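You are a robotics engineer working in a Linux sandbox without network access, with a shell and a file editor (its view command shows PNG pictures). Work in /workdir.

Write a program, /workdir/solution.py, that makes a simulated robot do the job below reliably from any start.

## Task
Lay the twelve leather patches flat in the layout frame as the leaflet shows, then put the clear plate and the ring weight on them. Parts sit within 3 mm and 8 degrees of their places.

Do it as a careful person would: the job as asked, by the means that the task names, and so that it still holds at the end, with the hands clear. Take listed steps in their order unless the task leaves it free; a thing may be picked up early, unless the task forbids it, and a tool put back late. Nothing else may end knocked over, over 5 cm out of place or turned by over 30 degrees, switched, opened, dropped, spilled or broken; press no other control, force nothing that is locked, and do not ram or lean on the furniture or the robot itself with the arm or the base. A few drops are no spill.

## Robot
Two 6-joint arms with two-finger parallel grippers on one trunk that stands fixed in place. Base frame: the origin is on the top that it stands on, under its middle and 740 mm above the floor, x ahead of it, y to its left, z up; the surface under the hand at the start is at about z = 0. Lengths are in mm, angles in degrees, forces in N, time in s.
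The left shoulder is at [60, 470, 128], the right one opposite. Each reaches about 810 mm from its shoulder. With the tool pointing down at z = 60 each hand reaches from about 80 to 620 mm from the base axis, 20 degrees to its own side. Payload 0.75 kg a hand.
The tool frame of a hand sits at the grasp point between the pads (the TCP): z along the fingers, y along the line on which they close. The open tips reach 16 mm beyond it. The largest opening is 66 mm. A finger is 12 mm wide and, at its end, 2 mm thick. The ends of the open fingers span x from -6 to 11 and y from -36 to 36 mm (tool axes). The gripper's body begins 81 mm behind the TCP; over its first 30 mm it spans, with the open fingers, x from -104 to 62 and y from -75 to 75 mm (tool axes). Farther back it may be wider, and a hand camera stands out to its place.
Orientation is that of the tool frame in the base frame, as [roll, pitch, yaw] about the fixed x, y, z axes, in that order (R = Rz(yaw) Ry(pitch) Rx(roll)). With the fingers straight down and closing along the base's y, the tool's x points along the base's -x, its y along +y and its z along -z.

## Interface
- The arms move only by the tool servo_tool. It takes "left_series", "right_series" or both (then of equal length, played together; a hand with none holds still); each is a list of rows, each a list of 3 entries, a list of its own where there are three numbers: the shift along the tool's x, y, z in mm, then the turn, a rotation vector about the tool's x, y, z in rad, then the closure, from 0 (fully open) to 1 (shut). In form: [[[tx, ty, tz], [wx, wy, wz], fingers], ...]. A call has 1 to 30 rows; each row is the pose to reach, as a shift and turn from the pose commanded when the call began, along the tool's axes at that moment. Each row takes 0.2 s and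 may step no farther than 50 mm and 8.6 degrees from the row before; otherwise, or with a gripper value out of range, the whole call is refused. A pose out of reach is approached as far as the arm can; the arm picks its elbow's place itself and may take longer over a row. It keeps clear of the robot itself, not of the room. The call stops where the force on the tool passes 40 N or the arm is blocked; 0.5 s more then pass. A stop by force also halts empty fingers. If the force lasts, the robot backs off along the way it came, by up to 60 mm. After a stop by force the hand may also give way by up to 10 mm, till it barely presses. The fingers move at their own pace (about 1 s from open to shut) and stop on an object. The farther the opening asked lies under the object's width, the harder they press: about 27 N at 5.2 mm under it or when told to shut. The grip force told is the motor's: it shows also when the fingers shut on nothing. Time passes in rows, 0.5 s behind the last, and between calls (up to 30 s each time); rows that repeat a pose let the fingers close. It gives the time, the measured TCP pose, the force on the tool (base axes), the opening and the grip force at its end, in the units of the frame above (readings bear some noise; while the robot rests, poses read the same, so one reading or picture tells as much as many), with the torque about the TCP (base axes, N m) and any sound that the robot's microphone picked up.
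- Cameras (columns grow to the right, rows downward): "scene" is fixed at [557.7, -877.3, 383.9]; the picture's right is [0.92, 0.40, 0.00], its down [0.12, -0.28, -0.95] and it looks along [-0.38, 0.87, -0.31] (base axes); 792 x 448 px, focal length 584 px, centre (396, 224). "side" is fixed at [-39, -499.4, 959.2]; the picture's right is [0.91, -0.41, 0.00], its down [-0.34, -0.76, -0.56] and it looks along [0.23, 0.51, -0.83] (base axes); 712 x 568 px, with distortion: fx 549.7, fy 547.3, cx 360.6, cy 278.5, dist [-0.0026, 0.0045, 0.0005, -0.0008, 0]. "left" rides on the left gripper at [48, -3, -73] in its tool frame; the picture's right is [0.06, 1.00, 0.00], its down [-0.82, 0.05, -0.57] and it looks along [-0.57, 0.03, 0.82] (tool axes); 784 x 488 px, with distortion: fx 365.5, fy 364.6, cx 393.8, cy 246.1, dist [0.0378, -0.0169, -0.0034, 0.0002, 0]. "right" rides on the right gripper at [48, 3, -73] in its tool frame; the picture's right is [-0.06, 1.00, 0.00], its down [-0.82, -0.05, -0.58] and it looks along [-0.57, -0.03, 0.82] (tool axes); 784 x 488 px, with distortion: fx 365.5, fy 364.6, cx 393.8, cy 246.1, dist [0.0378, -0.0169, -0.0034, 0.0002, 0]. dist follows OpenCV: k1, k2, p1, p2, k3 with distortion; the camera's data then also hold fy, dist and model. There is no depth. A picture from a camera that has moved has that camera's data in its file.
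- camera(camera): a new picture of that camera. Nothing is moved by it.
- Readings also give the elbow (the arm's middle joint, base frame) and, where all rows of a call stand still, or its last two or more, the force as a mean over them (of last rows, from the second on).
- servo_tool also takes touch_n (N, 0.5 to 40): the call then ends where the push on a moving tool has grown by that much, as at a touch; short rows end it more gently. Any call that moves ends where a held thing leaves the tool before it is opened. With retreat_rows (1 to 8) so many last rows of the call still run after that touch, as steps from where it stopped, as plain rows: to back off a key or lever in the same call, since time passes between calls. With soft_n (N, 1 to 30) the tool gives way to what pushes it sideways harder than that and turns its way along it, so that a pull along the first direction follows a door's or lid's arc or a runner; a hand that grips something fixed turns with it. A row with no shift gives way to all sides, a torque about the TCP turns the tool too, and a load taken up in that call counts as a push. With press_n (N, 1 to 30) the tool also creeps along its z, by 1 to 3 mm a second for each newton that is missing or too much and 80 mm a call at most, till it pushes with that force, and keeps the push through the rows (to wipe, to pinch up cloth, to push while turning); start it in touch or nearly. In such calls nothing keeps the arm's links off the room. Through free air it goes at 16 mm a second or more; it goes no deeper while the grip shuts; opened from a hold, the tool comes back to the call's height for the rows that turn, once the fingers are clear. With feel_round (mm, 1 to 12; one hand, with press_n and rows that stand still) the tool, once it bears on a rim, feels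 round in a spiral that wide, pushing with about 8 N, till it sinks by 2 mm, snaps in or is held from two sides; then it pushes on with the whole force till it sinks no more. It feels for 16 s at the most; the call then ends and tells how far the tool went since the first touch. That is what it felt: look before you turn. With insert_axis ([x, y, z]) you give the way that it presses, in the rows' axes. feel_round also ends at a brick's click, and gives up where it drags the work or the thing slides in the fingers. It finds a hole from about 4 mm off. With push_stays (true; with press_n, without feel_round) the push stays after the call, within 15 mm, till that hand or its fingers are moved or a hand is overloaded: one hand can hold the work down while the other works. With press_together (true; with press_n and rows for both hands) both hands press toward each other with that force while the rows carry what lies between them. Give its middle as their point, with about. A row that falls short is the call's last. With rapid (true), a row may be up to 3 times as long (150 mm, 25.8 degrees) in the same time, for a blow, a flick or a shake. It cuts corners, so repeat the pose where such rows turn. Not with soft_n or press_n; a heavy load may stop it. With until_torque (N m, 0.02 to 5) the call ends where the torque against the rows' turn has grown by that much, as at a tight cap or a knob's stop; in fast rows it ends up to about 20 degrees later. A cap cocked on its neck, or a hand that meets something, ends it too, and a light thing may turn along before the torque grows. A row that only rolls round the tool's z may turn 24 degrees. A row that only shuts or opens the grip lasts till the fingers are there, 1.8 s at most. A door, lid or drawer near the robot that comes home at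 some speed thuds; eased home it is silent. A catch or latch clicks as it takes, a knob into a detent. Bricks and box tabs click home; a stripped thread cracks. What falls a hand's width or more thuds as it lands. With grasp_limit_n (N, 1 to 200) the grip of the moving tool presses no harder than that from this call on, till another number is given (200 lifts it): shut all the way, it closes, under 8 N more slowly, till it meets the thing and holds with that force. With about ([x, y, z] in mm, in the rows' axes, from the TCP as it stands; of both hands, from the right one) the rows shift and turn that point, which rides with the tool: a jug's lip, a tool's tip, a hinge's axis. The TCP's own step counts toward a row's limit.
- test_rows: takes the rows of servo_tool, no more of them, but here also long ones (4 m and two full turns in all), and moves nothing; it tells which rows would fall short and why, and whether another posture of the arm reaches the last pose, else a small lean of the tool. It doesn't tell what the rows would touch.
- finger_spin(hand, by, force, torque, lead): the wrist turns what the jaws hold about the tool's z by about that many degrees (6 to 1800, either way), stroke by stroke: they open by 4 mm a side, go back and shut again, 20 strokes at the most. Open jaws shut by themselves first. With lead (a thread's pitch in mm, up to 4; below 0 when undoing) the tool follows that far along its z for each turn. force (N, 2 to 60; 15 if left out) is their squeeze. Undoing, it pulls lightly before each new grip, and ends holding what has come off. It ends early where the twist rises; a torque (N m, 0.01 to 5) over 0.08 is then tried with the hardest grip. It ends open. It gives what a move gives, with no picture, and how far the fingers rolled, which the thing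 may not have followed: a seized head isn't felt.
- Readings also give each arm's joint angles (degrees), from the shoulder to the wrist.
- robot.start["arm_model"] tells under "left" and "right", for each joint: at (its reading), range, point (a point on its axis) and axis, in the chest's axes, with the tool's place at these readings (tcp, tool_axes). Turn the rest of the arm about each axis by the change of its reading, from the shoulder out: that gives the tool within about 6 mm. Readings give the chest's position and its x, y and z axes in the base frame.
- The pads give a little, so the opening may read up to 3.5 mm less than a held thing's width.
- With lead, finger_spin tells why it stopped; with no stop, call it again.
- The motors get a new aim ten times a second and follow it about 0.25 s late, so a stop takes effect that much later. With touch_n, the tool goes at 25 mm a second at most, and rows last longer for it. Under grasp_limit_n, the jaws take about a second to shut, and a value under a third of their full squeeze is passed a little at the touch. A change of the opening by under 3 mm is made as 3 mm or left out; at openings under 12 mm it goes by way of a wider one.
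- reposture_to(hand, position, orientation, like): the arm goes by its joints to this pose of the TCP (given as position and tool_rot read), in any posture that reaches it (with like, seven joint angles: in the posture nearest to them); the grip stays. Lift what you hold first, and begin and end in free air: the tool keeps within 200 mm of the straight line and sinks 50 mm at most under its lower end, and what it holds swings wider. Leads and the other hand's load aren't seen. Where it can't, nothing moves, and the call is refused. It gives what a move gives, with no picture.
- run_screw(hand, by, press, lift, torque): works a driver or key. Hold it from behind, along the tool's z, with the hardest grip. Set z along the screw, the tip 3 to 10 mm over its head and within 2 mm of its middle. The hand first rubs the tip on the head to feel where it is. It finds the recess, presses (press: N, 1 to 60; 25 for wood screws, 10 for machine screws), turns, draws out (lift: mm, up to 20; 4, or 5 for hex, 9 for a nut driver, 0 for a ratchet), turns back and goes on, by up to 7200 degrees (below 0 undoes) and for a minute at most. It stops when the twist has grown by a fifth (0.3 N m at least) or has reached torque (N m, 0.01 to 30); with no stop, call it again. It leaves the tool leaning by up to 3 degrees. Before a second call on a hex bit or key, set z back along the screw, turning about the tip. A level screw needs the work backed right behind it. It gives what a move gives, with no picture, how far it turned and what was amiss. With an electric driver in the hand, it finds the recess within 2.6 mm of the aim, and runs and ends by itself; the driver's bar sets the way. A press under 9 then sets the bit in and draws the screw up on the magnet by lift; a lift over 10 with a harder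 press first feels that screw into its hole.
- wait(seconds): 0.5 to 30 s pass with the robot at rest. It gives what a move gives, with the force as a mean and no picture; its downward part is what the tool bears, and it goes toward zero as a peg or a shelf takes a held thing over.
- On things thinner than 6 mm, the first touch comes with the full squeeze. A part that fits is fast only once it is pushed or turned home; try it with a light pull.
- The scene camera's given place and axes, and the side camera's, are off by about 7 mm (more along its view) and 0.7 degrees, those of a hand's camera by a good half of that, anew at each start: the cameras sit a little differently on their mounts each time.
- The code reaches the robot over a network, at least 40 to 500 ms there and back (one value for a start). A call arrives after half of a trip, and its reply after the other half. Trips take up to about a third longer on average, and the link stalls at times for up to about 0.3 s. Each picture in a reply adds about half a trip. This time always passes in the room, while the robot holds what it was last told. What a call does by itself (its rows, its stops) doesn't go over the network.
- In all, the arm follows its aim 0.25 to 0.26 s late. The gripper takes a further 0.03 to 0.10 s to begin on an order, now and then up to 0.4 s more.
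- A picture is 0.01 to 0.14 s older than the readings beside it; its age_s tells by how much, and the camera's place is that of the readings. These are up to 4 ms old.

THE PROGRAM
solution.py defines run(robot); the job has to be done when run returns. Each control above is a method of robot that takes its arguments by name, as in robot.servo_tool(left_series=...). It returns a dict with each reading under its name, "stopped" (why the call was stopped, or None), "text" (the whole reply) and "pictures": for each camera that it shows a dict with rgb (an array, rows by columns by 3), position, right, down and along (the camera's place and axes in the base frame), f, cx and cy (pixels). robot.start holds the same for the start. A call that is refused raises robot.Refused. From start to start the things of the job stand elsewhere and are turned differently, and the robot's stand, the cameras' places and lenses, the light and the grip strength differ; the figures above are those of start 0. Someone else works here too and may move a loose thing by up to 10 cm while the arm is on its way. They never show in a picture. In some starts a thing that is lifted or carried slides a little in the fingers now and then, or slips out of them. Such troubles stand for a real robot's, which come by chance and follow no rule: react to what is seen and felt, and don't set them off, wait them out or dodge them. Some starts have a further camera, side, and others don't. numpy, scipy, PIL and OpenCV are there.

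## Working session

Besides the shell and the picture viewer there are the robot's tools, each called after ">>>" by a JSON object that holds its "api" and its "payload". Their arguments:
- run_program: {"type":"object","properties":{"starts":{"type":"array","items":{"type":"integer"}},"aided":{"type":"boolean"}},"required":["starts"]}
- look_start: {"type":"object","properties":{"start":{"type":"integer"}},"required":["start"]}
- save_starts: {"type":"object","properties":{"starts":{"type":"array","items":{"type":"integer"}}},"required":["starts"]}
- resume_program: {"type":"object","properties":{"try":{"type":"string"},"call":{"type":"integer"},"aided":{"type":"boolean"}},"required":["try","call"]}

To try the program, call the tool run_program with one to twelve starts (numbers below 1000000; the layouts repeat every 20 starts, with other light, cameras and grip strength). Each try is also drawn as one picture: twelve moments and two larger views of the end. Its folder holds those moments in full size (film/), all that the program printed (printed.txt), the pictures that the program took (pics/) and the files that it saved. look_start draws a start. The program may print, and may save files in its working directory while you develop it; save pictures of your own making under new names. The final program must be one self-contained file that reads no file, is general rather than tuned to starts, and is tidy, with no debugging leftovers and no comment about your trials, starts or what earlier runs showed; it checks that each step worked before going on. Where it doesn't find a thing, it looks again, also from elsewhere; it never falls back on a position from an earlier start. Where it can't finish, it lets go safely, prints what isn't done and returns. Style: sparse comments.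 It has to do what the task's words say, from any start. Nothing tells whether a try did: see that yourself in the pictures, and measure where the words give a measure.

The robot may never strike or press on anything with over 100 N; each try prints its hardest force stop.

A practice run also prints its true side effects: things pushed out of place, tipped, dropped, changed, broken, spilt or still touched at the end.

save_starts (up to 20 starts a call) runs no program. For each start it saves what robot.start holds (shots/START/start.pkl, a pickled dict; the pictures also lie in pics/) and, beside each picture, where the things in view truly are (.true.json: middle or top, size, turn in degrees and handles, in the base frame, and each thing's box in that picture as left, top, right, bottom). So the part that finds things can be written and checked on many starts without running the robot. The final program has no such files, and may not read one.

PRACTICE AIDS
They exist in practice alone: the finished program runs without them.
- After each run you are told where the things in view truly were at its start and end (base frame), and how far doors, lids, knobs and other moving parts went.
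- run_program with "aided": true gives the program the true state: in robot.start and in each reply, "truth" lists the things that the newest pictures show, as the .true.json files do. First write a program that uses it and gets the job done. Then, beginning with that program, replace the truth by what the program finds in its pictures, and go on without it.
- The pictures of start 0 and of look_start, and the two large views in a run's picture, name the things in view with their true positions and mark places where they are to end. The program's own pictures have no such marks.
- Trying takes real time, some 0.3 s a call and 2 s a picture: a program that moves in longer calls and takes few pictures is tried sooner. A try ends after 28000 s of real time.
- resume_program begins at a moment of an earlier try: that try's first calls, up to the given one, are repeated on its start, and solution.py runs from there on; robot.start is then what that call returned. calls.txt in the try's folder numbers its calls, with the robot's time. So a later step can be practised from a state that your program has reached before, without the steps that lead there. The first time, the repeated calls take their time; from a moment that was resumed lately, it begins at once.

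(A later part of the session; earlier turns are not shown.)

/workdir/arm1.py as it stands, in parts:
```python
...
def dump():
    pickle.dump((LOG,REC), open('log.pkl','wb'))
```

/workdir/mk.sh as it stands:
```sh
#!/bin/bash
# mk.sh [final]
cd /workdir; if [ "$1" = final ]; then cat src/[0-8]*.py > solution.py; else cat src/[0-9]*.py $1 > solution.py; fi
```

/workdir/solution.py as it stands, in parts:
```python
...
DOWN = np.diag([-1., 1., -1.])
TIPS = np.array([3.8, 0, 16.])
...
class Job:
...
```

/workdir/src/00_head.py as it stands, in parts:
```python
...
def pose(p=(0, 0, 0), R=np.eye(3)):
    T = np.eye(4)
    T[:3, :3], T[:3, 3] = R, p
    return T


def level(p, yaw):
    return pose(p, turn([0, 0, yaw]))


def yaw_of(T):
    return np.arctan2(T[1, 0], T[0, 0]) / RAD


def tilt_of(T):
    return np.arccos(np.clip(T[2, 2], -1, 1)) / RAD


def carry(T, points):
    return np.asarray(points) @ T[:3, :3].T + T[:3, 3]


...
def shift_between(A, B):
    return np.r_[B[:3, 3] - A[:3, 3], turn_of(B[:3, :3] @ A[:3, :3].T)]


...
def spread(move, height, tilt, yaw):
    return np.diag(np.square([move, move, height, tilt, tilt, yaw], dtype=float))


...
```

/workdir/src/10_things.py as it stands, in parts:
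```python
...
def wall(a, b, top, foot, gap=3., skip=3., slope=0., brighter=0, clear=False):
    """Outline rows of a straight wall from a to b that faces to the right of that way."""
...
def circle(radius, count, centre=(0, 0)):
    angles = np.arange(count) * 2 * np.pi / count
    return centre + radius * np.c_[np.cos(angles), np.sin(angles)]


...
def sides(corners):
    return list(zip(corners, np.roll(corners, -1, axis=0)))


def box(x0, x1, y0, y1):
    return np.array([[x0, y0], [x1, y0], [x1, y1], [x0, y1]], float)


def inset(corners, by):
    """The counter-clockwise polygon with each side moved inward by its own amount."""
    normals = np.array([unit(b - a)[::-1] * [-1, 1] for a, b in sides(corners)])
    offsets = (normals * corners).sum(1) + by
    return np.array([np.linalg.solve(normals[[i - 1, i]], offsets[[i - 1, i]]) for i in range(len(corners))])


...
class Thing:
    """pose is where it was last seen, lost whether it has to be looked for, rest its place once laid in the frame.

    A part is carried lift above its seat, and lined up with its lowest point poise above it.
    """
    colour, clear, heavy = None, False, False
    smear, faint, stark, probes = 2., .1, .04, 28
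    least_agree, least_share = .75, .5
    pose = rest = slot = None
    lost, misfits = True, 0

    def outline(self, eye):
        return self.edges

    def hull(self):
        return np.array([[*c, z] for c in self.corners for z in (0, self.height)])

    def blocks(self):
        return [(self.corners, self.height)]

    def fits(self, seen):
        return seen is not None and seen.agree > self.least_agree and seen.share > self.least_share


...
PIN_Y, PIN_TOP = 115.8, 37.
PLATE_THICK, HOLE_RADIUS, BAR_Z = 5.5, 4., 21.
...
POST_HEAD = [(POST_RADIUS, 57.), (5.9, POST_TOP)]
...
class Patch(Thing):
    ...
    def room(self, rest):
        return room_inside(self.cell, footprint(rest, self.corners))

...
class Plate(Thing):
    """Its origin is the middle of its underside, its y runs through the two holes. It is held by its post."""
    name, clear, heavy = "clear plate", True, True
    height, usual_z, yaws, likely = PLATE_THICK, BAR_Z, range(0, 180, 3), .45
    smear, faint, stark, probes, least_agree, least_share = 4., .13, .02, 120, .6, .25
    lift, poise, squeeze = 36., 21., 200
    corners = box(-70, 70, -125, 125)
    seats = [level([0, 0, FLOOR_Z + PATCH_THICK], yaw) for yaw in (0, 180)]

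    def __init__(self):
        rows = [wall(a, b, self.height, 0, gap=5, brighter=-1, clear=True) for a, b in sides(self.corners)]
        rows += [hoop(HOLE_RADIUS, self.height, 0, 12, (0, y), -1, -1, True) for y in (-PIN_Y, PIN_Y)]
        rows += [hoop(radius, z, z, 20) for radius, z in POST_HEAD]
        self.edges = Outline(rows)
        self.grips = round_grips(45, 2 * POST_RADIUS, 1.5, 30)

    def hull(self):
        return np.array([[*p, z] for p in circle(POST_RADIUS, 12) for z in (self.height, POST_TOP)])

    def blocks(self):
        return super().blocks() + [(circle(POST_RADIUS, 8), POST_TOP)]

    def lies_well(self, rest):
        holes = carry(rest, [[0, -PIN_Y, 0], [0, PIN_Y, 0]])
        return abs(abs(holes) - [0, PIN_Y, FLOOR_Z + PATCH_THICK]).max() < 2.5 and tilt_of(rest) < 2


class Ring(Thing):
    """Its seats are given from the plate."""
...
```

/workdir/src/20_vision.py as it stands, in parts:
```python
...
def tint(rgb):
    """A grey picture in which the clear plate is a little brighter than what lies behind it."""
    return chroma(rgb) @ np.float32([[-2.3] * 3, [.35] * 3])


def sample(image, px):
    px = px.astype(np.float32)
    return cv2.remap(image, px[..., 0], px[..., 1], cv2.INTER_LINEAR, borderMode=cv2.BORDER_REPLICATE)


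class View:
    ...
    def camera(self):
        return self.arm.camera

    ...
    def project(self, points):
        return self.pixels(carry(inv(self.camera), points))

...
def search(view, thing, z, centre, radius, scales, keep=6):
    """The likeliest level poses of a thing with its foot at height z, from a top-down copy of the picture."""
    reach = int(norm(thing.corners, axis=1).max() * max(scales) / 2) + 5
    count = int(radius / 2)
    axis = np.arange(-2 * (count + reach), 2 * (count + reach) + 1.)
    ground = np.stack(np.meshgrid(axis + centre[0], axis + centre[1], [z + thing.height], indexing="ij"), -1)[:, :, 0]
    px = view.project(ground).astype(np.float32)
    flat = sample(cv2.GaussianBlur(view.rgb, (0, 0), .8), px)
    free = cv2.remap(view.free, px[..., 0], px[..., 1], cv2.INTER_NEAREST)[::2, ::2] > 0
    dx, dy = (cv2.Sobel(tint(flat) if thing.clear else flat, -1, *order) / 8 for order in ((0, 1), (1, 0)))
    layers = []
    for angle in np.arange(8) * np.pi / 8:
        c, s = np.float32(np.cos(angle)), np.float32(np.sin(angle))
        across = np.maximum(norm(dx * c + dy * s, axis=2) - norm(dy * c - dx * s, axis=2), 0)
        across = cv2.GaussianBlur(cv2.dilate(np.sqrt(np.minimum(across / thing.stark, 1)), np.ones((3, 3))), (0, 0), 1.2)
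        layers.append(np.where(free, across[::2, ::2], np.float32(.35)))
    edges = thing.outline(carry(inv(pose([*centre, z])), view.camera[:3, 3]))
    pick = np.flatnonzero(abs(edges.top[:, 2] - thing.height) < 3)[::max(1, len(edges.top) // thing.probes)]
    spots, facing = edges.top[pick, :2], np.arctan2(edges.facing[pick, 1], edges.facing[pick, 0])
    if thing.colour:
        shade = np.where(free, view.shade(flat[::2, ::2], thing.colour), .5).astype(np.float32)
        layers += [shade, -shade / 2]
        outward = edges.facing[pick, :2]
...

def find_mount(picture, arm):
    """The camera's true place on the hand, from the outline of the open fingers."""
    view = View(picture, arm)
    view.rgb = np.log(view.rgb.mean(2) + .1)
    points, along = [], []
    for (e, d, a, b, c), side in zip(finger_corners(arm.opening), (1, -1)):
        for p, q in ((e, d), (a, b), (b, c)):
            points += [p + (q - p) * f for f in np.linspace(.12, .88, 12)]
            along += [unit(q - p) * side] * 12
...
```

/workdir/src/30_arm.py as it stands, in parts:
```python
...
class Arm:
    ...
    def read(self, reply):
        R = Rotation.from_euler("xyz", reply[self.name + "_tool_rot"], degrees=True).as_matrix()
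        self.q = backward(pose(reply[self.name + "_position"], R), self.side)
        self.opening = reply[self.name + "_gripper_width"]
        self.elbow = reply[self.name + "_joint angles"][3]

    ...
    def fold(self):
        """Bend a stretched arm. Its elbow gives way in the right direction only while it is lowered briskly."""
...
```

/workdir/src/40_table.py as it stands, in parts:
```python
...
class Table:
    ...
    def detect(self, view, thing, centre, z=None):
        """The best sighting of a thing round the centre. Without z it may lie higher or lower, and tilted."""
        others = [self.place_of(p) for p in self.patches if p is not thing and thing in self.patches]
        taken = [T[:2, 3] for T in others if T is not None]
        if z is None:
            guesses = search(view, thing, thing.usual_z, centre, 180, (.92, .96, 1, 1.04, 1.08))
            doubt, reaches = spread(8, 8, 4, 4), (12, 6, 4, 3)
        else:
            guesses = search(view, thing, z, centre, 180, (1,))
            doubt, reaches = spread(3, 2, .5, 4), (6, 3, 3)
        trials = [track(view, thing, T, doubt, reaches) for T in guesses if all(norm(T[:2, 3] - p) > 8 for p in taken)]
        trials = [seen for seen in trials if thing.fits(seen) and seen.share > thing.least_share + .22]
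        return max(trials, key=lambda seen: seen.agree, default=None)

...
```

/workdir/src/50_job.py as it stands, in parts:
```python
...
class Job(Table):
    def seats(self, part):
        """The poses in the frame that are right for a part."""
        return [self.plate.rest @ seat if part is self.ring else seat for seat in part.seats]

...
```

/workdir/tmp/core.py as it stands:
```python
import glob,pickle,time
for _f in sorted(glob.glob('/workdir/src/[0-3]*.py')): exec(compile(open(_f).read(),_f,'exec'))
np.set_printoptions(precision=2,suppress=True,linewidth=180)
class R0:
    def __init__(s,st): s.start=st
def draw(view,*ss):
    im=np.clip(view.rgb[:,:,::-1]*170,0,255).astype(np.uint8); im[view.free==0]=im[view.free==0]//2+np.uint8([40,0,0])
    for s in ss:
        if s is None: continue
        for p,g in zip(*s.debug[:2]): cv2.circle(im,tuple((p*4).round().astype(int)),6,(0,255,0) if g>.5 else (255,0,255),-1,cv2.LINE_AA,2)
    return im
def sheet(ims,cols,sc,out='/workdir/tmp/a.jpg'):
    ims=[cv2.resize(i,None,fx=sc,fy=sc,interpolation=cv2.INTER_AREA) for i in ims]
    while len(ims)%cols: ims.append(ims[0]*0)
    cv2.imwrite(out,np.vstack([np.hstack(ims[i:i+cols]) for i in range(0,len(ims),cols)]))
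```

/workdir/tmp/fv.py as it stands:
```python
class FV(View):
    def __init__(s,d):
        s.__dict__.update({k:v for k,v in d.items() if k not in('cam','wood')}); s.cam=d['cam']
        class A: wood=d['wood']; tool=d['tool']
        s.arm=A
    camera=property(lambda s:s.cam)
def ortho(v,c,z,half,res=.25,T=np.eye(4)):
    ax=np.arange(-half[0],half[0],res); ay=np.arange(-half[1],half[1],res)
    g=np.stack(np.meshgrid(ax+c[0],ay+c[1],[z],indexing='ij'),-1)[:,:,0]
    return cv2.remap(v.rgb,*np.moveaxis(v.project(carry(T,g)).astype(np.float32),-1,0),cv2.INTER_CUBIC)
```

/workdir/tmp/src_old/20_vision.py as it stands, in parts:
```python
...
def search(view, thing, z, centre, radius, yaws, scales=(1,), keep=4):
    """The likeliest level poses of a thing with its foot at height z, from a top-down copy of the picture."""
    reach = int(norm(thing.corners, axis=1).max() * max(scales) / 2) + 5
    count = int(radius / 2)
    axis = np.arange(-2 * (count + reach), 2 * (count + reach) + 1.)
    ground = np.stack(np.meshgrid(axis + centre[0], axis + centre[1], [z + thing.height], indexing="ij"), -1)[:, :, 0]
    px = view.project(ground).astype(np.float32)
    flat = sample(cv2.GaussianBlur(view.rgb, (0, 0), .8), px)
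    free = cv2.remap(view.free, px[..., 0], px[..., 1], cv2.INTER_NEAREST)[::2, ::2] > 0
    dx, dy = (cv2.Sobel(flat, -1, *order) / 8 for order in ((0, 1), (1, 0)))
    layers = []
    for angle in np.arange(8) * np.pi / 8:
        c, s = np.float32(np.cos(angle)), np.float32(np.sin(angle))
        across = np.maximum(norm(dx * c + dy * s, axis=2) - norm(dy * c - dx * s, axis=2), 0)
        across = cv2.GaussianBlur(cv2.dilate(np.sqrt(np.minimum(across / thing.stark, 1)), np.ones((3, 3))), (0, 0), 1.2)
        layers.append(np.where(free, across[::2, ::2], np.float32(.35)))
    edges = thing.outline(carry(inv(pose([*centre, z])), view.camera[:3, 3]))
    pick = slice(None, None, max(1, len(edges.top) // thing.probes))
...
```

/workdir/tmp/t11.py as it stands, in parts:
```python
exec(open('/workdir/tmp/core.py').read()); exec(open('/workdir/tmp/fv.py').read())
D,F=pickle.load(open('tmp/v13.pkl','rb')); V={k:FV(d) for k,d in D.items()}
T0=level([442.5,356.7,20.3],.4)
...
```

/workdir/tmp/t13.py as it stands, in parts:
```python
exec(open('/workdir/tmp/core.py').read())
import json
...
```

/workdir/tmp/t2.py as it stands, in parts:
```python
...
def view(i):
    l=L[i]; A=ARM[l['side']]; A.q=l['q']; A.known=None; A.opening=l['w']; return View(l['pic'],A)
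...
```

```bash
cd /workdir
cat > src/90_debug.py <<'E'


# ================= debug wrapper
import pickle, traceback, sys, types, os, io, time
np.set_printoptions(precision=2, suppress=True, linewidth=200)
_run = run
RESUME = None
_out = io.StringIO()
def D(*a): print(*a, file=_out)
_print = print
def print(*a, **k):
    _print(*a, **k)
    if 'file' not in k: _print('!!', *a, file=_out)
class _Log:
    def __init__(s, robot):
        s.r, s.start, s.Refused, s.log, s.n, s.t = robot, robot.start, robot.Refused, [], 0, 0
        s.log.append(('start', None, s.strip(robot.start)))
    def strip(s, d):
        d = dict(d); d['pictures'] = {k: {a: b for a, b in v.items() if a != 'rgb'} for k, v in d.get('pictures', {}).items()}; d.pop('text', None)
        return d
    def __getattr__(s, name):
        def f(**kw):
            d = getattr(s.r, name)(**kw); s.n += 1; s.log.append((name, kw, s.strip(d))); s.t = d.get('t', s.t)
            if name == 'camera': D('      [pic %d %s]' % (s.n, kw['camera']))
            elif d.get('stopped'): D('      [call %d] %s' % (s.n, d['stopped']))
            if d.get('sound') or 'thud' in d.get('text', ''): D('      [call %d] sound' % s.n, d.get('sound'))
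            return d
        return f
class _P(pickle.Pickler):
    def persistent_id(s, o):
        if isinstance(o, _Log): return 'robot'
        if isinstance(o, type) and globals().get(o.__name__) is o and o.__module__ == __name__: return o.__name__
def _load(path, robot=None):
    class U(pickle.Unpickler):
        def persistent_load(s, k): return robot if k == 'robot' else globals()[k]
    return U(open(path, 'rb')).load()
def _wrap(cls, name, before=None, after=None):
    f = getattr(cls, name)
    def g(self, *a, **k):
        n = self.robot.n
        if before: before(self, *a, **k)
        r = f(self, *a, **k)
        if after: after(self, r, n, *a, **k)
        return r
    setattr(cls, name, g)
def _p6(T): return shift_between(pose(), T)
def _after_settle(self, ok, n, goal, *a, **k):
    p = pose(k.get('point', TIPS)); D('      settle', ok, self.robot.n - n, shift_between(self.tool @ p, goal @ p))
_wrap(Arm, 'settle', after=_after_settle)
_wrap(Arm, 'descend', after=lambda s, r, n, goal, slack: D('      descend', s.robot.n - n, shift_between(s.tool, goal)))
_wrap(Arm, 'grip', after=lambda s, r, n, o, **k: D('      grip', round(o, 1), '->', s.opening))
def _ck(self, part):
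    D('STEP', part.name, 'call', self.robot.n, 't', self.robot.t); _P(open('ck_%d.pkl' % self.robot.n, 'wb')).dump(self)
_wrap(Job, 'step', before=_ck)
for _n in ('fetch', 'deliver', 'set_down', 'check', 'nudge', 'find', 'thread', 'review', 'calibrate', 'survey', 'let_go'):
    _wrap(Job, _n, before=lambda s, *a, _n=_n: D('  ' + _n, *[getattr(x, 'name', '') for x in a]))
_wrap(Job, 'plan', after=lambda s, r, n, p: D('    plan', r[0].name, 'cost %.0f width %.1f play %.0f tilt %.0f yaw %.0f' % (r[1].cost, r[1].width, r[1].play, 180 - tilt_of(r[1].tool), yaw_of(r[1].tool @ pose(R=DOWN))), 'at', _p6(p.pose)))
_wrap(Job, 'line_up', after=lambda s, r, n, arm, seat: D('    lined up', shift_between(r @ arm.hold, arm.tool @ arm.hold)))
_wrap(Job, 'survey', after=lambda s, r, n, arm: D('    found', [(t.name[:9], t.pose[:3, 3].round().tolist()) for t in [s.frame] + s.parts if not t.lost]))
_wrap(Job, 'accept', after=lambda s, r, n, v, t, seen: D('      ->', t.name, _p6(t.pose), 'seen-est', shift_between(t.pose, r)))
_track, _views = track, []
def track(view, thing, guess, doubt, reaches=(12, 4, 3)):
    r = _track(view, thing, guess, doubt, reaches)
    who = sys._getframe(1).f_code.co_name
    n = view.arm.robot.n
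    if who not in ('detect', '<listcomp>') or (r and r.agree > .55):
        D('      %s %s:' % (who, thing.name), r and 'agree %.2f share %.2f shift %s' % (r.agree, r.share, shift_between(guess, r.pose)))
    if who not in ('detect', '<listcomp>'):
        _views.append(dict(n=n, who=who, name=thing.name, guess=guess, doubt=doubt, reaches=reaches, cam=view.camera, tool=view.arm.tool, wood=view.arm.wood, mount=view.arm.mount, opening=view.arm.opening,
                           arm=view.arm.name, seen=r and (r.pose, r.agree, r.share, r.debug[0].astype(np.float32), r.debug[1].astype(np.float32))))
    return r
for _c in (Patch, Plate, Ring):
    def _lw(self, rest, f=_c.lies_well):
        ok = f(self, rest); D('    REST', self.name, ok, shift_between(self.seats[0], rest), self.room(rest).min().round(2) if hasattr(self, 'room') else ''); return ok
    _c.lies_well = _lw
def run(robot):
    L = _Log(robot); t0 = time.process_time()
    try:
        if RESUME and not robot.start.get('t') == 0:
            job = _load(RESUME, L); L.n = int(RESUME.split('ck_')[1][:-4]); L.log += [('skip', None, {})] * L.n
            Job.__new__ = lambda cls, *a: job; Job.__init__ = lambda s, r: None
            Job.wake = Job.calibrate = Job.survey = lambda s, a: None
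        _run(L)
    except Exception: traceback.print_exc(file=sys.stdout); traceback.print_exc(file=_out)
    finally:
        pickle.dump(L.log, open('log.pkl', 'wb')); pickle.dump(_views, open('views.pkl', 'wb')); open('dbg.txt', 'w').write(_out.getvalue())
        _print('cpu %.0f s, nudges %d' % (time.process_time() - t0, _out.getvalue().count('  nudge')))
E
sed -i 's#\[0-3\]\*.py#[0-5]*.py#' tmp/core.py
cat > tmp/t14.py <<'E'
exec(open('/workdir/tmp/core.py').read()); exec(open('/workdir/tmp/fv.py').read())
V,F=pickle.load(open('tmp/v13.pkl','rb'))
for k,d in V.items():
    v=FV(d); c=d['tool'][:2,3]
    if d['tool'][2,3]<100: continue
    for th in (Plate(),Ring()):
        lk=th.likely; th.likely=0
        import builtins
        t=time.time(); g=search(v,th,th.usual_z,c,180,(.92,.96,1,1.04,1.08))
        tr=[track(v,th,T,spread(8,8,4,4),(12,6,4,3)) for T in g]
        best=max([s for s in tr if s],key=lambda s:s.agree*min(s.share,.5),default=None)
        th.likely=lk; n=len(search(v,th,th.usual_z,c,180,(.92,.96,1,1.04,1.08)))
        print(k,d['tool'][:3,3].round(),th.name[:5],'n',n,best and ('i%d %.2f %.2f'%(tr.index(best),best.agree,best.share),shift_between(pose(),best.pose).round(0)),'%.1fs'%(time.time()-t))
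E
python3 tmp/t14.py
```

```text
003 [285.  -6. 174.] clear n 6 ('i0 0.64 0.78', array([288.,  92.,  -2.,  -1.,  -2.,  -1.])) 1.6s
003 [285.  -6. 174.] ring  n 0 ('i5 0.03 0.97', array([284.,  48., -15.,  -0.,   0.,   0.])) 0.3s
008 [289. -32. 101.] clear n 6 ('i2 0.61 0.74', array([449.,  78.,   8.,  -1.,  -1.,  -2.])) 1.7s
008 [289. -32. 101.] ring  n 0 ('i5 0.03 0.74', array([315., 142.,  -7.,   0.,   0.,  -0.])) 0.3s
011 [ 244. -304.  166.] clear n 6 ('i0 0.13 0.77', array([ 282., -248.,  -10.,   -4.,   -6.,   -2.])) 1.6s
011 [ 244. -304.  166.] ring  n 0 ('i0 0.01 1.00', array([ 242., -344.,    6.,    0.,    1.,   -0.])) 0.2s
013 [ 325. -313.  165.] clear n 6 ('i3 0.06 0.98', array([ 417., -314.,   22.,   -5.,   -1.,   91.])) 1.5s
013 [ 325. -313.  165.] ring  n 6 ('i0 0.99 1.00', array([ 483., -225.,    6.,   -0.,    1.,    0.])) 0.2s
016 [ 427. -226.  163.] clear n 6 ('i1 0.12 1.00', array([ 613., -226.,    2.,   -4.,   -2.,   86.])) 1.4s
016 [ 427. -226.  163.] ring  n 6 ('i0 0.87 1.00', array([ 483., -225.,    7.,    0.,    0.,   -0.])) 0.2s
018 [ 453. -227.  106.] clear n 6 ('i3 0.18 0.78', array([ 658., -274.,    5.,    1.,   -6.,    0.])) 1.5s
018 [ 453. -227.  106.] ring  n 6 ('i0 0.87 1.00', array([ 482., -225.,    8.,    0.,    0.,   -0.])) 0.3s
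027 [301.  28. 158.] clear n 6 ('i1 0.33 0.80', array([310.,  92.,   2.,  -1.,  -1.,  -1.])) 1.7s
027 [301.  28. 158.] ring  n 0 ('i3 0.06 1.00', array([287.,  -5., -16.,   1.,  -0.,   0.])) 0.3s
032 [285. 180. 108.] clear n 6 ('i5 0.63 0.68', array([285.,  76.,   7.,   0.,   3.,  -1.])) 1.7s
032 [285. 180. 108.] ring  n 0 ('i3 0.09 1.00', array([323.,  55., -11.,  -0.,   0.,   0.])) 0.3s
034 [248. 307. 168.] clear n 6 ('i1 0.31 0.99', array([422., 292.,  -4.,   1.,   0.,  92.])) 1.8s
034 [248. 307. 168.] ring  n 0 ('i1 0.04 1.00', array([241., 265.,  14.,  -0.,   0.,   0.])) 0.3s
037 [322. 311. 166.] clear n 6 ('i1 0.93 0.72', array([444., 357.,  17.,  -1.,   1.,   0.])) 1.6s
037 [322. 311. 166.] ring  n 0 ('i4 0.12 0.72', array([278., 166.,   5.,  -1.,  -1.,   0.])) 0.3s
050 [390. 354. 207.] clear n 6 ('i4 0.93 0.71', array([442., 356.,  19.,  -0.,   1.,   1.])) 1.6s
050 [390. 354. 207.] ring  n 0 ('i2 0.12 0.63', array([342., 192.,  25.,  -0.,  -1.,  -0.])) 0.3s
053 [455. 352. 164.] clear n 6 ('i5 0.20 0.75', array([630., 403.,  26.,  -1.,  -2.,  -1.])) 1.6s
053 [455. 352. 164.] ring  n 0 ('i3 0.20 0.57', array([622., 220.,  -7.,  -3.,   2.,  -0.])) 0.3s
055 [456. 352. 114.] clear n 6 ('i3 0.22 0.81', array([663., 394.,  -5.,  -3.,  -6.,  -4.])) 1.6s
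055 [456. 352. 114.] ring  n 0 ('i3 0.00 0.49', array([486., 270.,  -9.,   0.,   0.,   0.])) 0.3s
059 [449. 351. 109.] clear n 6 ('i5 0.20 0.68', array([598., 419.,  36.,   1.,  -1.,   2.])) 1.7s
059 [449. 351. 109.] ring  n 0 ('i0 0.00 0.51', array([467., 279.,  16.,   0.,   0.,   0.])) 0.3s
062 [465. 467. 115.] clear n 6 ('i3 0.18 0.86', array([651., 473.,   2.,   2.,  -5.,   5.])) 1.8s
062 [465. 467. 115.] ring  n 0 None 0.2s
066 [461. 464. 114.] clear n 6 ('i1 0.19 0.88', array([654., 475.,   0.,   2.,  -6.,   5.])) 1.5s
066 [461. 464. 114.] ring  n 0 ('i2 0.01 1.00', array([472., 460.,   8.,   1.,  -0.,  -0.])) 0.2s
068 [463. 238. 117.] clear n 6 ('i2 0.42 0.96', array([667., 223.,  -2.,   4.,  -3.,  99.])) 1.6s
068 [463. 238. 117.] ring  n 6 ('i0 0.23 0.96', array([554., 185.,  23.,  -0.,  -1.,   0.])) 0.3s
076 [460. 234. 111.] clear n 6 ('i1 0.31 1.00', array([655., 208.,   6.,   2.,   0.,  71.])) 1.5s
076 [460. 234. 111.] ring  n 6 ('i3 0.19 1.00', array([571., 192.,   6.,   3.,   6.,  -0.])) 0.3s
```

```bash
cd /workdir && cat > tmp/t15.py <<'E'
exec(open('/workdir/tmp/core.py').read()); exec(open('/workdir/tmp/fv.py').read())
V,F=pickle.load(open('tmp/v13.pkl','rb'))
ims=[]
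for k in ('037','053','059'):
    v=FV(V[k]); ims.append(draw(v)); t=tint(cv2.GaussianBlur(v.rgb,(0,0),1)); ims.append(np.clip((t-np.median(t))*700+128,0,255).astype(np.uint8))
sheet(ims,2,.75)
E
python3 tmp/t15.py
```

```text
(no output)
```

View /workdir/tmp/a.jpg

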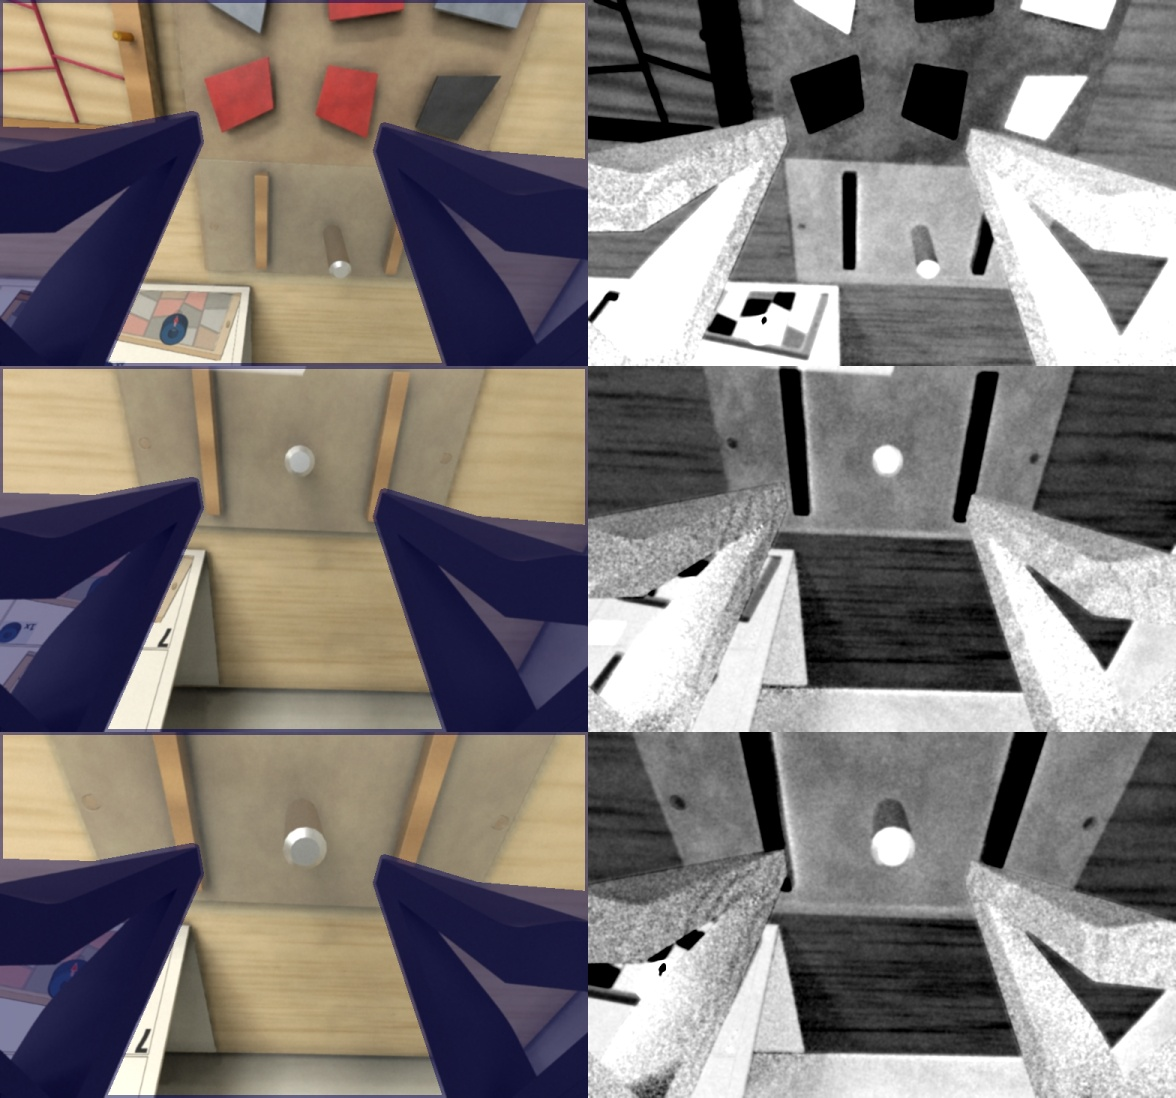

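```bash
cd /workdir && python3 - <<'E'
s=open('src/20_vision.py').read()
s=s.replace('cv2.Sobel(tint(flat) if thing.clear else flat, -1, *order)','cv2.Sobel(flat, -1, *order)').replace('across / thing.stark','across / .04')
s=s.replace('''def find_mount(''','''def search_plate(view, plate, centre, radius, keep=4):
    """The likeliest level poses of the plate: the head of its post is a bright disc, its outline a step in tint."""
    grey = np.where(view.free > 0, tint(cv2.GaussianBlur(view.rgb, (0, 0), .8))[..., 0], np.float32(np.nan))
    axis, head = np.arange(-radius, radius + 1., 2), POST_HEAD[0][1]
    spots = np.stack(np.meshgrid(axis + centre[0], axis + centre[1], [plate.usual_z + head]), -1)[:, :, 0]
    inner, outer = (np.sort([sample(grey, view.project(spots + [*p, 0])) for p in circle(r, 10)], 0) for r in (5, 14))
    discs = np.nan_to_num(inner[1] - outer[-2] + 0 * inner[-1])
    rim, eye, found = box(-70, 70, -125, 125), view.camera[:3, 3], []
    pairs = [np.vstack([wall(a, b, plate.height, 0, gap=8)[:, :3] for a, b in sides(inset(rim, by))]) for by in ()]
    on_rim = plate.edges.clear & (norm(plate.edges.top[:, :2] * [0, 1], axis=1) - PIN_Y > -500)
    for _ in range(keep):
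        i, j = np.unravel_index(discs.argmax(), discs.shape)
        if discs[i, j] < .06:
            break
        discs[max(i - 8, 0):i + 9, max(j - 8, 0):j + 9] = 0
        ray = (spots[i, j] - eye) / (spots[i, j, 2] - eye[2])
        trials = [level(eye + ray * (z + head - eye[2]) - [0, 0, head], yaw) for z in (0, 7, 14, 21, 27) for yaw in range(0, 180, 2)]
        inside, outside = (sample(grey, view.project(np.array([carry(T, plate.edges.top + by * plate.edges.facing)
                                                               for T in trials]))) for by in (-4, 4))
        scores = np.nan_to_num(np.exp(-((inside - outside - .13) / .09) ** 2) - .3)[:, plate.edges.clear].mean(1)
        found.append(trials[scores.argmax()])
        search_plate.debug = getattr(search_plate, 'debug', []) + [(discs.max().round(2), scores.max().round(2))]
    return found


def find_mount(''')
s=s.replace('''    rim, eye, found = box(-70, 70, -125, 125), view.camera[:3, 3], []
    pairs = [np.vstack([wall(a, b, plate.height, 0, gap=8)[:, :3] for a, b in sides(inset(rim, by))]) for by in ()]
    on_rim = plate.edges.clear & (norm(plate.edges.top[:, :2] * [0, 1], axis=1) - PIN_Y > -500)
''','''    eye, found = view.camera[:3, 3], []
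''').replace('''        discs[max(i - 8, 0):i + 9, max(j - 8, 0):j + 9] = 0
''','''        dd = discs[i, j]; discs[max(i - 8, 0):i + 9, max(j - 8, 0):j + 9] = 0
''').replace('(discs.max().round(2), scores','(dd.round(2), scores')
open('src/20_vision.py','w').write(s)
E
cat > tmp/t14.py <<'E'
exec(open('/workdir/tmp/core.py').read()); exec(open('/workdir/tmp/fv.py').read())
V,F=pickle.load(open('tmp/v13.pkl','rb'))
for k,d in V.items():
    v=FV(d); c=d['tool'][:2,3]
    if d['tool'][2,3]<100: continue
    th=Plate(); search_plate.debug=[]
    t=time.time(); g=search_plate(v,th,c,180)
    tr=[track(v,th,T,spread(8,8,4,4),(12,6,4,3)) for T in g]
    print(k,d['tool'][:3,3].round(),[('%.2f %.2f'%dbg,s and ('%.2f %.2f'%(s.agree,s.share),shift_between(pose(),s.pose).round(0).astype(int).tolist())) for s,dbg in zip(tr,search_plate.debug)],'%.1fs'%(time.time()-t))
E
python3 tmp/t14.py
```

```text
003 [285.  -6. 174.] [] 0.1s
008 [289. -32. 101.] [] 0.1s
011 [ 244. -304.  166.] [('0.06 -0.06', ('0.17 0.71', [403, -244, 18, -1, 1, 0]))] 0.1s
013 [ 325. -313.  165.] [('0.32 -0.07', ('0.16 0.69', [454, -242, 13, 1, 6, 150]))] 0.1s
016 [ 427. -226.  163.] [('0.07 -0.07', ('0.10 0.63', [449, -224, 30, 0, -2, 59]))] 0.1s
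018 [ 453. -227.  106.] [('0.09 -0.04', ('0.08 0.57', [456, -227, -2, -2, 2, 37]))] 0.1s
027 [301.  28. 158.] [] 0.1s
032 [285. 180. 108.] [] 0.1s
034 [248. 307. 168.] [] 0.1s
037 [322. 311. 166.] [('0.20 0.37', ('0.93 0.72', [444, 357, 17, -1, 1, 0]))] 0.1s
050 [390. 354. 207.] [('0.20 0.36', ('0.93 0.71', [442, 356, 19, 0, 1, 1]))] 0.1s
053 [455. 352. 164.] [('0.24 0.25', ('0.83 0.61', [443, 357, 19, 0, 1, 0]))] 0.1s
055 [456. 352. 114.] [('0.23 0.22', ('0.90 0.56', [443, 356, 20, 0, 0, 0]))] 0.1s
059 [449. 351. 109.] [('0.22 0.23', ('0.92 0.55', [443, 356, 20, 0, 0, 1]))] 0.1s
062 [465. 467. 115.] [] 0.1s
066 [461. 464. 114.] [] 0.1s
068 [463. 238. 117.] [('0.46 -0.04', ('0.13 0.58', [554, 203, 2, -2, 1, 22]))] 0.1s
076 [460. 234. 111.] [('0.25 -0.03', ('0.15 0.60', [556, 196, 3, -1, 3, 29]))] 0.1s
```

```bash
cd /workdir && python3 - <<'E'
s=open('src/20_vision.py').read()
s=s.replace("dd = discs[i, j]; ","").replace('''        search_plate.debug = getattr(search_plate, 'debug', []) + [(dd.round(2), scores.max().round(2))]
''','').replace('if discs[i, j] < .06:','if discs[i, j] < .07:')
s=s.replace('''        trials = [level(eye + ray * (z + head - eye[2]) - [0, 0, head], yaw) for z in (0, 7, 14, 21, 27) for yaw in range(0, 180, 2)]
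        inside, outside = (sample(grey, view.project(np.array([carry(T, plate.edges.top + by * plate.edges.facing)
                                                               for T in trials]))) for by in (-4, 4))
        scores = np.nan_to_num(np.exp(-((inside - outside - .13) / .09) ** 2) - .3)[:, plate.edges.clear].mean(1)
''','''        trials = [level(eye + ray * (z + head - eye[2]) - [0, 0, head], yaw)
                  for z in (0, 7, 14, 21, 27) for yaw in range(0, 180, 2)]
        inside, outside = (sample(grey, view.project(np.array([carry(T, rim + by * facing) for T in trials])))
                           for by in (-4, 4))
        scores = np.nan_to_num(np.exp(-((inside - outside - .13) / .09) ** 2) - .3).mean(1)
''').replace('''    eye, found = view.camera[:3, 3], []
    for _ in range(keep):
        i, j = np.unravel_index(discs''','''    rim, facing = plate.edges.top[plate.edges.clear], plate.edges.facing[plate.edges.clear]
    eye, found = view.camera[:3, 3], []
    for _ in range(keep):
        i, j = np.unravel_index(discs''')
open('src/20_vision.py','w').write(s)
s=open('src/10_things.py').read()
s=s.replace('''    colour, clear, heavy = None, False, False
    smear, faint, stark, probes = 2., .1, .04, 28''','''    colour, heavy = None, False
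    smear, faint, probes = 2., .1, 28''')
s=s.replace('''    name, clear, heavy = "clear plate", True, True
    height, usual_z, yaws, likely = PLATE_THICK, BAR_Z, range(0, 180, 3), .45
    smear, faint, stark, probes, least_agree, least_share = 4., .13, .02, 120, .6, .25''','''    name, heavy = "clear plate", True
    height, usual_z = PLATE_THICK, BAR_Z
    smear, faint, least_agree, least_share = 4., .13, .6, .25''')
open('src/10_things.py','w').write(s)
s=open('src/40_table.py').read()
s=s.replace('''        if z is None:
            guesses = search(view, thing, thing.usual_z, centre, 180, (.92, .96, 1, 1.04, 1.08))
            doubt, reaches = spread(8, 8, 4, 4), (12, 6, 4, 3)
        else:
            guesses = search(view, thing, z, centre, 180, (1,))
            doubt, reaches = spread(3, 2, .5, 4), (6, 3, 3)
''','''        doubt, reaches = (spread(8, 8, 4, 4), (12, 6, 4, 3)) if z is None else (spread(3, 2, .5, 4), (6, 3, 3))
        if thing is self.plate:
            guesses = search_plate(view, thing, centre, 180)
        elif z is None:
            guesses = search(view, thing, thing.usual_z, centre, 180, (.92, .96, 1, 1.04, 1.08))
        else:
            guesses = search(view, thing, z, centre, 180, (1,))
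''')
open('src/40_table.py','w').write(s)
E
./mk.sh && python3 -c "exec(open('solution.py').read())"
```

```text
(no output)
```

>>> {"api": "run_program", "payload": {"starts": [4], "aided": true}}

```text
start 4: the program ran to its end; ended at 1049 s after 978 calls; force stops 0; side effects: none; picture: runs/021_start4/film.png
truly, at the start (base frame, mm): layout frame middle [285.0, 71.0, 19.0], turned -91.0 degrees; leather patch middle [236.0, -257.0, 19.0], turned -83.0 degrees; leather patch middle [247.0, 263.0, 19.0], turned -102.0 degrees; leather patch middle [307.0, -259.0, 19.0], turned -86.0 degrees; leather patch middle [325.0, 351.0, 19.0], turned -96.0 degrees; leather patch middle [308.0, -171.0, 19.0], turned -77.0 degrees; leather patch middle [245.0, 437.0, 19.0], turned -99.0 degrees; leather patch middle [310.0, -343.0, 19.0], turned -87.0 degrees; leather patch middle [324.0, 267.0, 19.0], turned -79.0 degrees; leather patch middle [321.0, 438.0, 19.0], turned -104.0 degrees; leather patch middle [236.0, -172.0, 19.0], turned -84.0 degrees; leather patch middle [231.0, -343.0, 19.0], turned -95.0 degrees; leather patch middle [244.0, 353.0, 19.0], turned -80.0 degrees; pressing plate middle [447.0, 352.0, 51.0], turned -90.0 degrees; ring weight middle [478.0, -227.0, 25.0], turned -35.0 degrees; patch board middle [365.0, 352.0, 11.0], turned -90.0 degrees
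truly, at the end (base frame, mm): layout frame middle [283.0, 74.0, 19.0], turned -92.0 degrees; leather patch middle [241.0, 151.0, 18.0], turned -92.0 degrees; leather patch middle [284.0, 152.0, 18.0], turned -92.0 degrees; leather patch middle [327.0, 154.0, 18.0], turned -92.0 degrees; leather patch middle [241.0, 101.0, 18.0], turned -92.0 degrees; leather patch middle [287.0, 100.0, 18.0], turned -92.0 degrees; leather patch middle [332.0, 99.0, 18.0], turned -92.0 degrees; leather patch middle [234.0, 48.0, 18.0], turned -92.0 degrees; leather patch middle [277.0, 48.0, 18.0], turned -92.0 degrees; leather patch middle [320.0, 46.0, 18.0], turned -92.0 degrees; leather patch middle [238.0, -6.0, 18.0], turned -92.0 degrees; leather patch middle [283.0, -4.0, 18.0], turned -92.0 degrees; leather patch middle [324.0, -4.0, 18.0], turned -92.0 degrees; pressing plate middle [447.0, 352.0, 51.0], turned -90.0 degrees; ring weight middle [478.0, -227.0, 25.0], turned -35.0 degrees; patch board middle [365.0, 352.0, 11.0], turned -90.0 degrees
again: the brown patch of column 3 is not where it was
again: the black patch of column 3 is not seen in the frame
again: the black patch of column 3 is not seen in the frame
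again: the black patch of column 3 is not seen in the frame
again: the black patch of column 3 is not seen in the frame
again: the grip on the red patch of column 2 is 0 mm wide
again: the grip on the red patch of column 2 is 0 mm wide
again: the grip on the red patch of column 2 is 0 mm wide
again: the grip on the red patch of column 2 is 35 mm wide
again: the red patch of column 2 does not line up
again: the black patch of column 2 is not seen in the hand
again: the left hand met something on its way down
again: the black patch of column 2 is not seen in the hand
again: the grip on the black patch of column 2 is 0 mm wide
again: the grip on the black patch of column 2 is 0 mm wide
again: the grip on the black patch of column 2 is 0 mm wide
again: the grip on the black patch of column 2 is 0 mm wide
again: the grip on the black patch of column 2 is 0 mm wide
again: the left hand met something on its way down
again: the left hand met something on its way down
stopped: the black patch of column 2 could not be laid
not done: black patch of column 2, clear plate, ring weight
cpu 34 s, nudges 24
```

```bash
cd /workdir; grep -E "REST|lined up|nudge|!!|found|plan" runs/021_start4/dbg.txt | cut -c1-170 | head -120
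```

```text
    found [('layout fr', [286.0, 70.0, 0.0]), ('black pat', [231.0, -258.0, 17.0]), ('brown pat', [307.0, -261.0, 17.0]), ('black pat', [309.0, -175.0, 17.0]), ('brown pa
    found [('layout fr', [281.0, 73.0, 0.0]), ('black pat', [230.0, -257.0, 17.0]), ('grey patc', [243.0, 268.0, 17.0]), ('brown pat', [305.0, -259.0, 17.0]), ('red patch
    plan right cost 6 width 54.0 play 12 tilt 0 yaw 0 at [ 229.53 -256.59   16.95    0.      0.      7.51]
    plan left cost 6 width 54.0 play 12 tilt 0 yaw 0 at [119.76 -60.21   0.     0.     0.    -1.21]
    lined up [-0.07  0.35  4.51 -0.12  0.25 -0.48]
    REST black patch of column 1 True [-0.23  0.33 -0.97 -0.31  0.44 -1.02] 1.31
    plan left cost 6 width 49.3 play 14 tilt 0 yaw 0 at [244.2  268.11  16.94   0.    -0.   -11.78]
    lined up [ 0.13 -0.47  7.32  0.2  -0.41  0.18]
    REST grey patch of column 1 True [ 0.62 -0.35 -0.93  0.5   0.92 -0.63] 0.58
    plan right cost 6 width 44.4 play 14 tilt 0 yaw 0 at [ 307.85 -257.56   16.98    0.      0.      4.29]
    plan left cost 6 width 44.4 play 14 tilt 0 yaw 0 at [120.83 -59.41   0.     0.     0.    -1.02]
    lined up [ 0.    0.21  4.28 -0.04 -0.11  0.15]
    REST brown patch of column 1 True [-0.16  0.2  -0.78  0.07 -0.53 -0.79] 0.99
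    plan left cost 11 width 43.3 play 14 tilt 0 yaw 6 at [319.02 355.02  16.98   0.     0.    -5.3 ]
    lined up [-0.07  0.59  7.49  0.03 -0.24 -0.02]
    REST red patch of column 2 False [ 0.83 -0.09  1.74  0.97  0.68  0.49] 0.6
  nudge left red patch of column 2  
    REST red patch of column 2 False [-0.19  0.6   1.27  1.77  3.47  0.58] 0.65
  nudge left red patch of column 2  
    REST red patch of column 2 False [ 0.6  -0.91  2.07  1.14  1.    0.17] 0.66
  nudge left red patch of column 2  
    REST red patch of column 2 False [ 0.56 -1.09  1.91  0.57  0.5   0.2 ] 0.47
    plan left cost 11 width 43.3 play 14 tilt 0 yaw 6 at [242.25  99.25  18.01   0.57   0.47  -0.93]
    lined up [ 0.33  0.06  6.12 -0.25 -0.   -0.21]
    REST red patch of column 2 False [-1.01 -0.62  0.94  0.77  2.7   0.74] 0.61
  nudge left red patch of column 2  
    REST red patch of column 2 False [-2.08 -0.57  1.78 -0.18 -1.01 -0.1 ] 0.29
  nudge left red patch of column 2  
    REST red patch of column 2 False [0.25 0.03 2.15 0.48 1.67 0.23] 1.28
  nudge left red patch of column 2  
    REST red patch of column 2 False [ 0.23 -0.83  1.95  0.5   0.64  0.18] 0.7
    plan left cost 11 width 43.3 play 14 tilt 0 yaw 6 at [241.59  99.74  18.16   0.49   0.58  -0.91]
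    lined up [ 0.22  0.25  4.98  0.27 -0.08  0.03]
    REST red patch of column 2 False [ 0.29  0.11  1.89 -0.49  0.51 -0.61] 1.03
  nudge left red patch of column 2  
    REST red patch of column 2 True [-1.12 -0.75  1.33  0.44  0.44 -0.07] 0.71
    plan right cost 11 width 52.4 play 14 tilt 0 yaw 6 at [ 309.88 -170.46   17.09    0.     -0.01   13.48]
    plan left cost 11 width 52.4 play 14 tilt 0 yaw 6 at [121.02 -59.11   0.     0.     0.    -0.91]
    lined up [-0.13  0.53  5.55  0.1   0.47 -0.3 ]
    REST black patch of column 2 False [-0.1   0.54  1.2   1.94 -0.19 -0.35] 0.97
  nudge left black patch of column 2  
    REST black patch of column 2 True [-0.52 -0.93  1.36 -0.01  0.67 -0.1 ] 0.57
    plan left cost 18 width 34.6 play 14 tilt 0 yaw -82 at [242.96 440.29  17.04   0.01   0.    -8.58]
    lined up [-0.15 -0.23  6.36  0.47  0.08  0.12]
    REST grey patch of column 2 False [ 1.3  -0.08  1.12 -1.77  0.36  0.46] 0.84
  nudge left grey patch of column 2  
    REST grey patch of column 2 True [ 1.26 -0.3   0.8  -1.09  0.37  0.64] 0.78
    plan right cost 9 width 55.8 play 10 tilt 0 yaw -5 at [ 310.07 -341.79   16.99   -0.      0.      3.51]
!! again: the brown patch of column 3 is not where it was
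    plan right cost 9 width 55.8 play 10 tilt 0 yaw -5 at [ 309.16 -342.89   15.89   -0.01   -0.75    3.65]
    lined up [-0.21  0.37  6.25 -0.24 -0.13  0.34]
    REST brown patch of column 3 True [-0.67 -0.04  0.35 -0.92  2.24  0.04] 1.58
    plan left cost 9 width 49.5 play 14 tilt 0 yaw -5 at [320.47 269.48  17.03  -0.    -0.    11.61]
    lined up [ 0.41  0.15  7.12  0.64 -0.38 -0.12]
    REST red patch of column 3 True [ 0.01 -0.08  0.64 -0.7   2.14 -1.08] 1.03
    plan left cost 9 width 42.3 play 14 tilt 0 yaw -5 at [319.62 440.54  17.1    0.01  -0.   -13.87]
    lined up [ 0.11 -0.35  7.35 -0.44 -0.19 -0.06]
    REST black patch of column 3 False [ 0.32 -0.44  0.69  0.16  3.34 -0.19] 1.05
  nudge left black patch of column 3  
    REST black patch of column 3 False [-0.14 -0.54  1.04  0.46  5.88 -0.05] 1.05
  nudge left black patch of column 3  
!! again: the black patch of column 3 is not seen in the frame
!! again: the black patch of column 3 is not seen in the frame
!! again: the black patch of column 3 is not seen in the frame
!! again: the black patch of column 3 is not seen in the frame
    REST black patch of column 3 True [-0.27 -1.05 -2.06 -0.07  0.42 -0.07] 0.52
    plan right cost 4 width 45.4 play 14 tilt 0 yaw 4 at [ 234.36 -169.4    16.99   -0.     -0.      6.35]
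    lined up [0.19 0.04 7.75 0.54 0.53 0.23]
    REST black patch of column 4 True [ 0.18 -1.21 -1.12  0.03  3.59 -0.56] 0.9
    plan right cost 4 width 48.6 play 14 tilt 0 yaw 4 at [ 233.8  -340.55   17.08   -0.     -0.     -4.8 ]
    lined up [ 0.53 -0.    8.45  0.   -0.34 -0.05]
    REST grey patch of column 4 True [ 0.66  0.45 -0.56 -0.29 -0.39 -0.2 ] 0.91
    plan left cost 4 width 51.6 play 14 tilt 0 yaw 4 at [244.14 354.67  16.95  -0.     0.    10.24]
    lined up [-0.13  0.56  7.98  0.7   0.68  0.12]
    REST red patch of column 4 False [-1.04 -2.29  0.15  0.21  1.82 -0.5 ] -0.05
  nudge left red patch of column 4  
    REST red patch of column 4 True [-0.19  0.63 -2.56 -0.12  3.05  0.48] 0.78
    REST black patch of column 1 True [ 0.15 -1.   -1.3  -0.67  0.79 -0.45] 0.4
    REST red patch of column 2 False [-0.78  0.3   1.28  1.47  3.36  0.22] 1.07
  nudge left red patch of column 2  
    REST red patch of column 2 False [-0.36 -1.21  0.86  2.16  3.69  0.21] 0.25
  nudge left red patch of column 2  
    REST red patch of column 2 False [-0.67 -1.17  1.21  1.7   3.23  0.19] 0.28
  nudge left red patch of column 2  
    REST red patch of column 2 False [-0.59 -1.15  1.18  1.69  3.09  0.3 ] 0.26
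    plan left cost 46 width 46.1 play 4 tilt 0 yaw -90 at [239.59 101.57  17.08   1.73   2.93  -0.68]
!! again: the grip on the red patch of column 2 is 0 mm wide
    plan left cost 11 width 43.3 play 14 tilt 0 yaw 6 at [242.01 101.83  15.45  -0.58  -1.4   -0.66]
!! again: the grip on the red patch of column 2 is 0 mm wide
    plan left cost 31 width 43.3 play 4 tilt 0 yaw 6 at [242.41 108.7   15.95   0.14  -3.71  -2.03]
!! again: the grip on the red patch of column 2 is 0 mm wide
    plan left cost 46 width 43.3 play 4 tilt 0 yaw 6 at [243.09 104.06  15.61  -0.62  -3.26  -1.78]
!! again: the grip on the red patch of column 2 is 35 mm wide
    plan left cost 52 width 43.3 play 4 tilt 0 yaw -174 at [243.22 105.    16.26   1.04  -1.19  -1.58]
!! again: the red patch of column 2 does not line up
    REST red patch of column 2 True [ 0.79 -0.83 -0.08  0.92  1.7   0.11] 0.58
    REST black patch of column 2 False [ 0.43 -0.57  1.22  0.48  1.55 -0.98] 0.59
  nudge left black patch of column 2  
    REST black patch of column 2 False [ 0.11 -0.39  1.95  0.39  2.21 -0.37] 1.03
  nudge left black patch of column 2  
    REST black patch of column 2 False [ 0.09  0.22  1.4  -0.23  1.68 -0.48] 1.25
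  nudge left black patch of column 2  
    REST black patch of column 2 False [ 0.23 -0.85  1.19 -1.14  1.76 -0.91] 0.32
    plan left cost 52 width 47.4 play 4 tilt 0 yaw 75 at [289.04  98.63  17.16  -1.18   1.78  -2.07]
!! again: the black patch of column 2 is not seen in the hand
    REST black patch of column 2 False [ 1.22 -1.2  -0.62 -2.43  1.43 -0.56] 0.23
  nudge left black patch of column 2  
!! again: the left hand met something on its way down
    REST black patch of column 2 False [ 0.71 -1.    1.48  0.06  1.1  -0.26] 0.52
  nudge left black patch of column 2  
    REST black patch of column 2 False [-0.57 -0.41  2.46  0.7   0.86 -0.43] 0.92
  nudge left black patch of column 2  
    REST black patch of column 2 False [-0.79 -0.59  1.78 -1.07  0.49 -0.39] 0.75
    plan left cost 52 width 52.4 play 4 tilt 0 yaw -174 at [287.99  99.47  17.94  -1.08   0.44  -1.61]
!! again: the black patch of column 2 is not seen in the hand
    plan left cost 11 width 52.4 play 14 tilt 0 yaw 6 at [288.85  98.74  22.53  -1.3   -0.45  -1.4 ]
!! again: the grip on the black patch of column 2 is 0 mm wide
    plan left cost 26 width 52.4 play 14 tilt 0 yaw 6 at [288.77  98.41  23.03  -0.73   0.32  -1.52]
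!! again: the grip on the black patch of column 2 is 0 mm wide
    plan left cost 31 width 52.4 play 4 tilt 0 yaw 6 at [288.87  98.41  23.15   0.09   0.65  -1.57]
```

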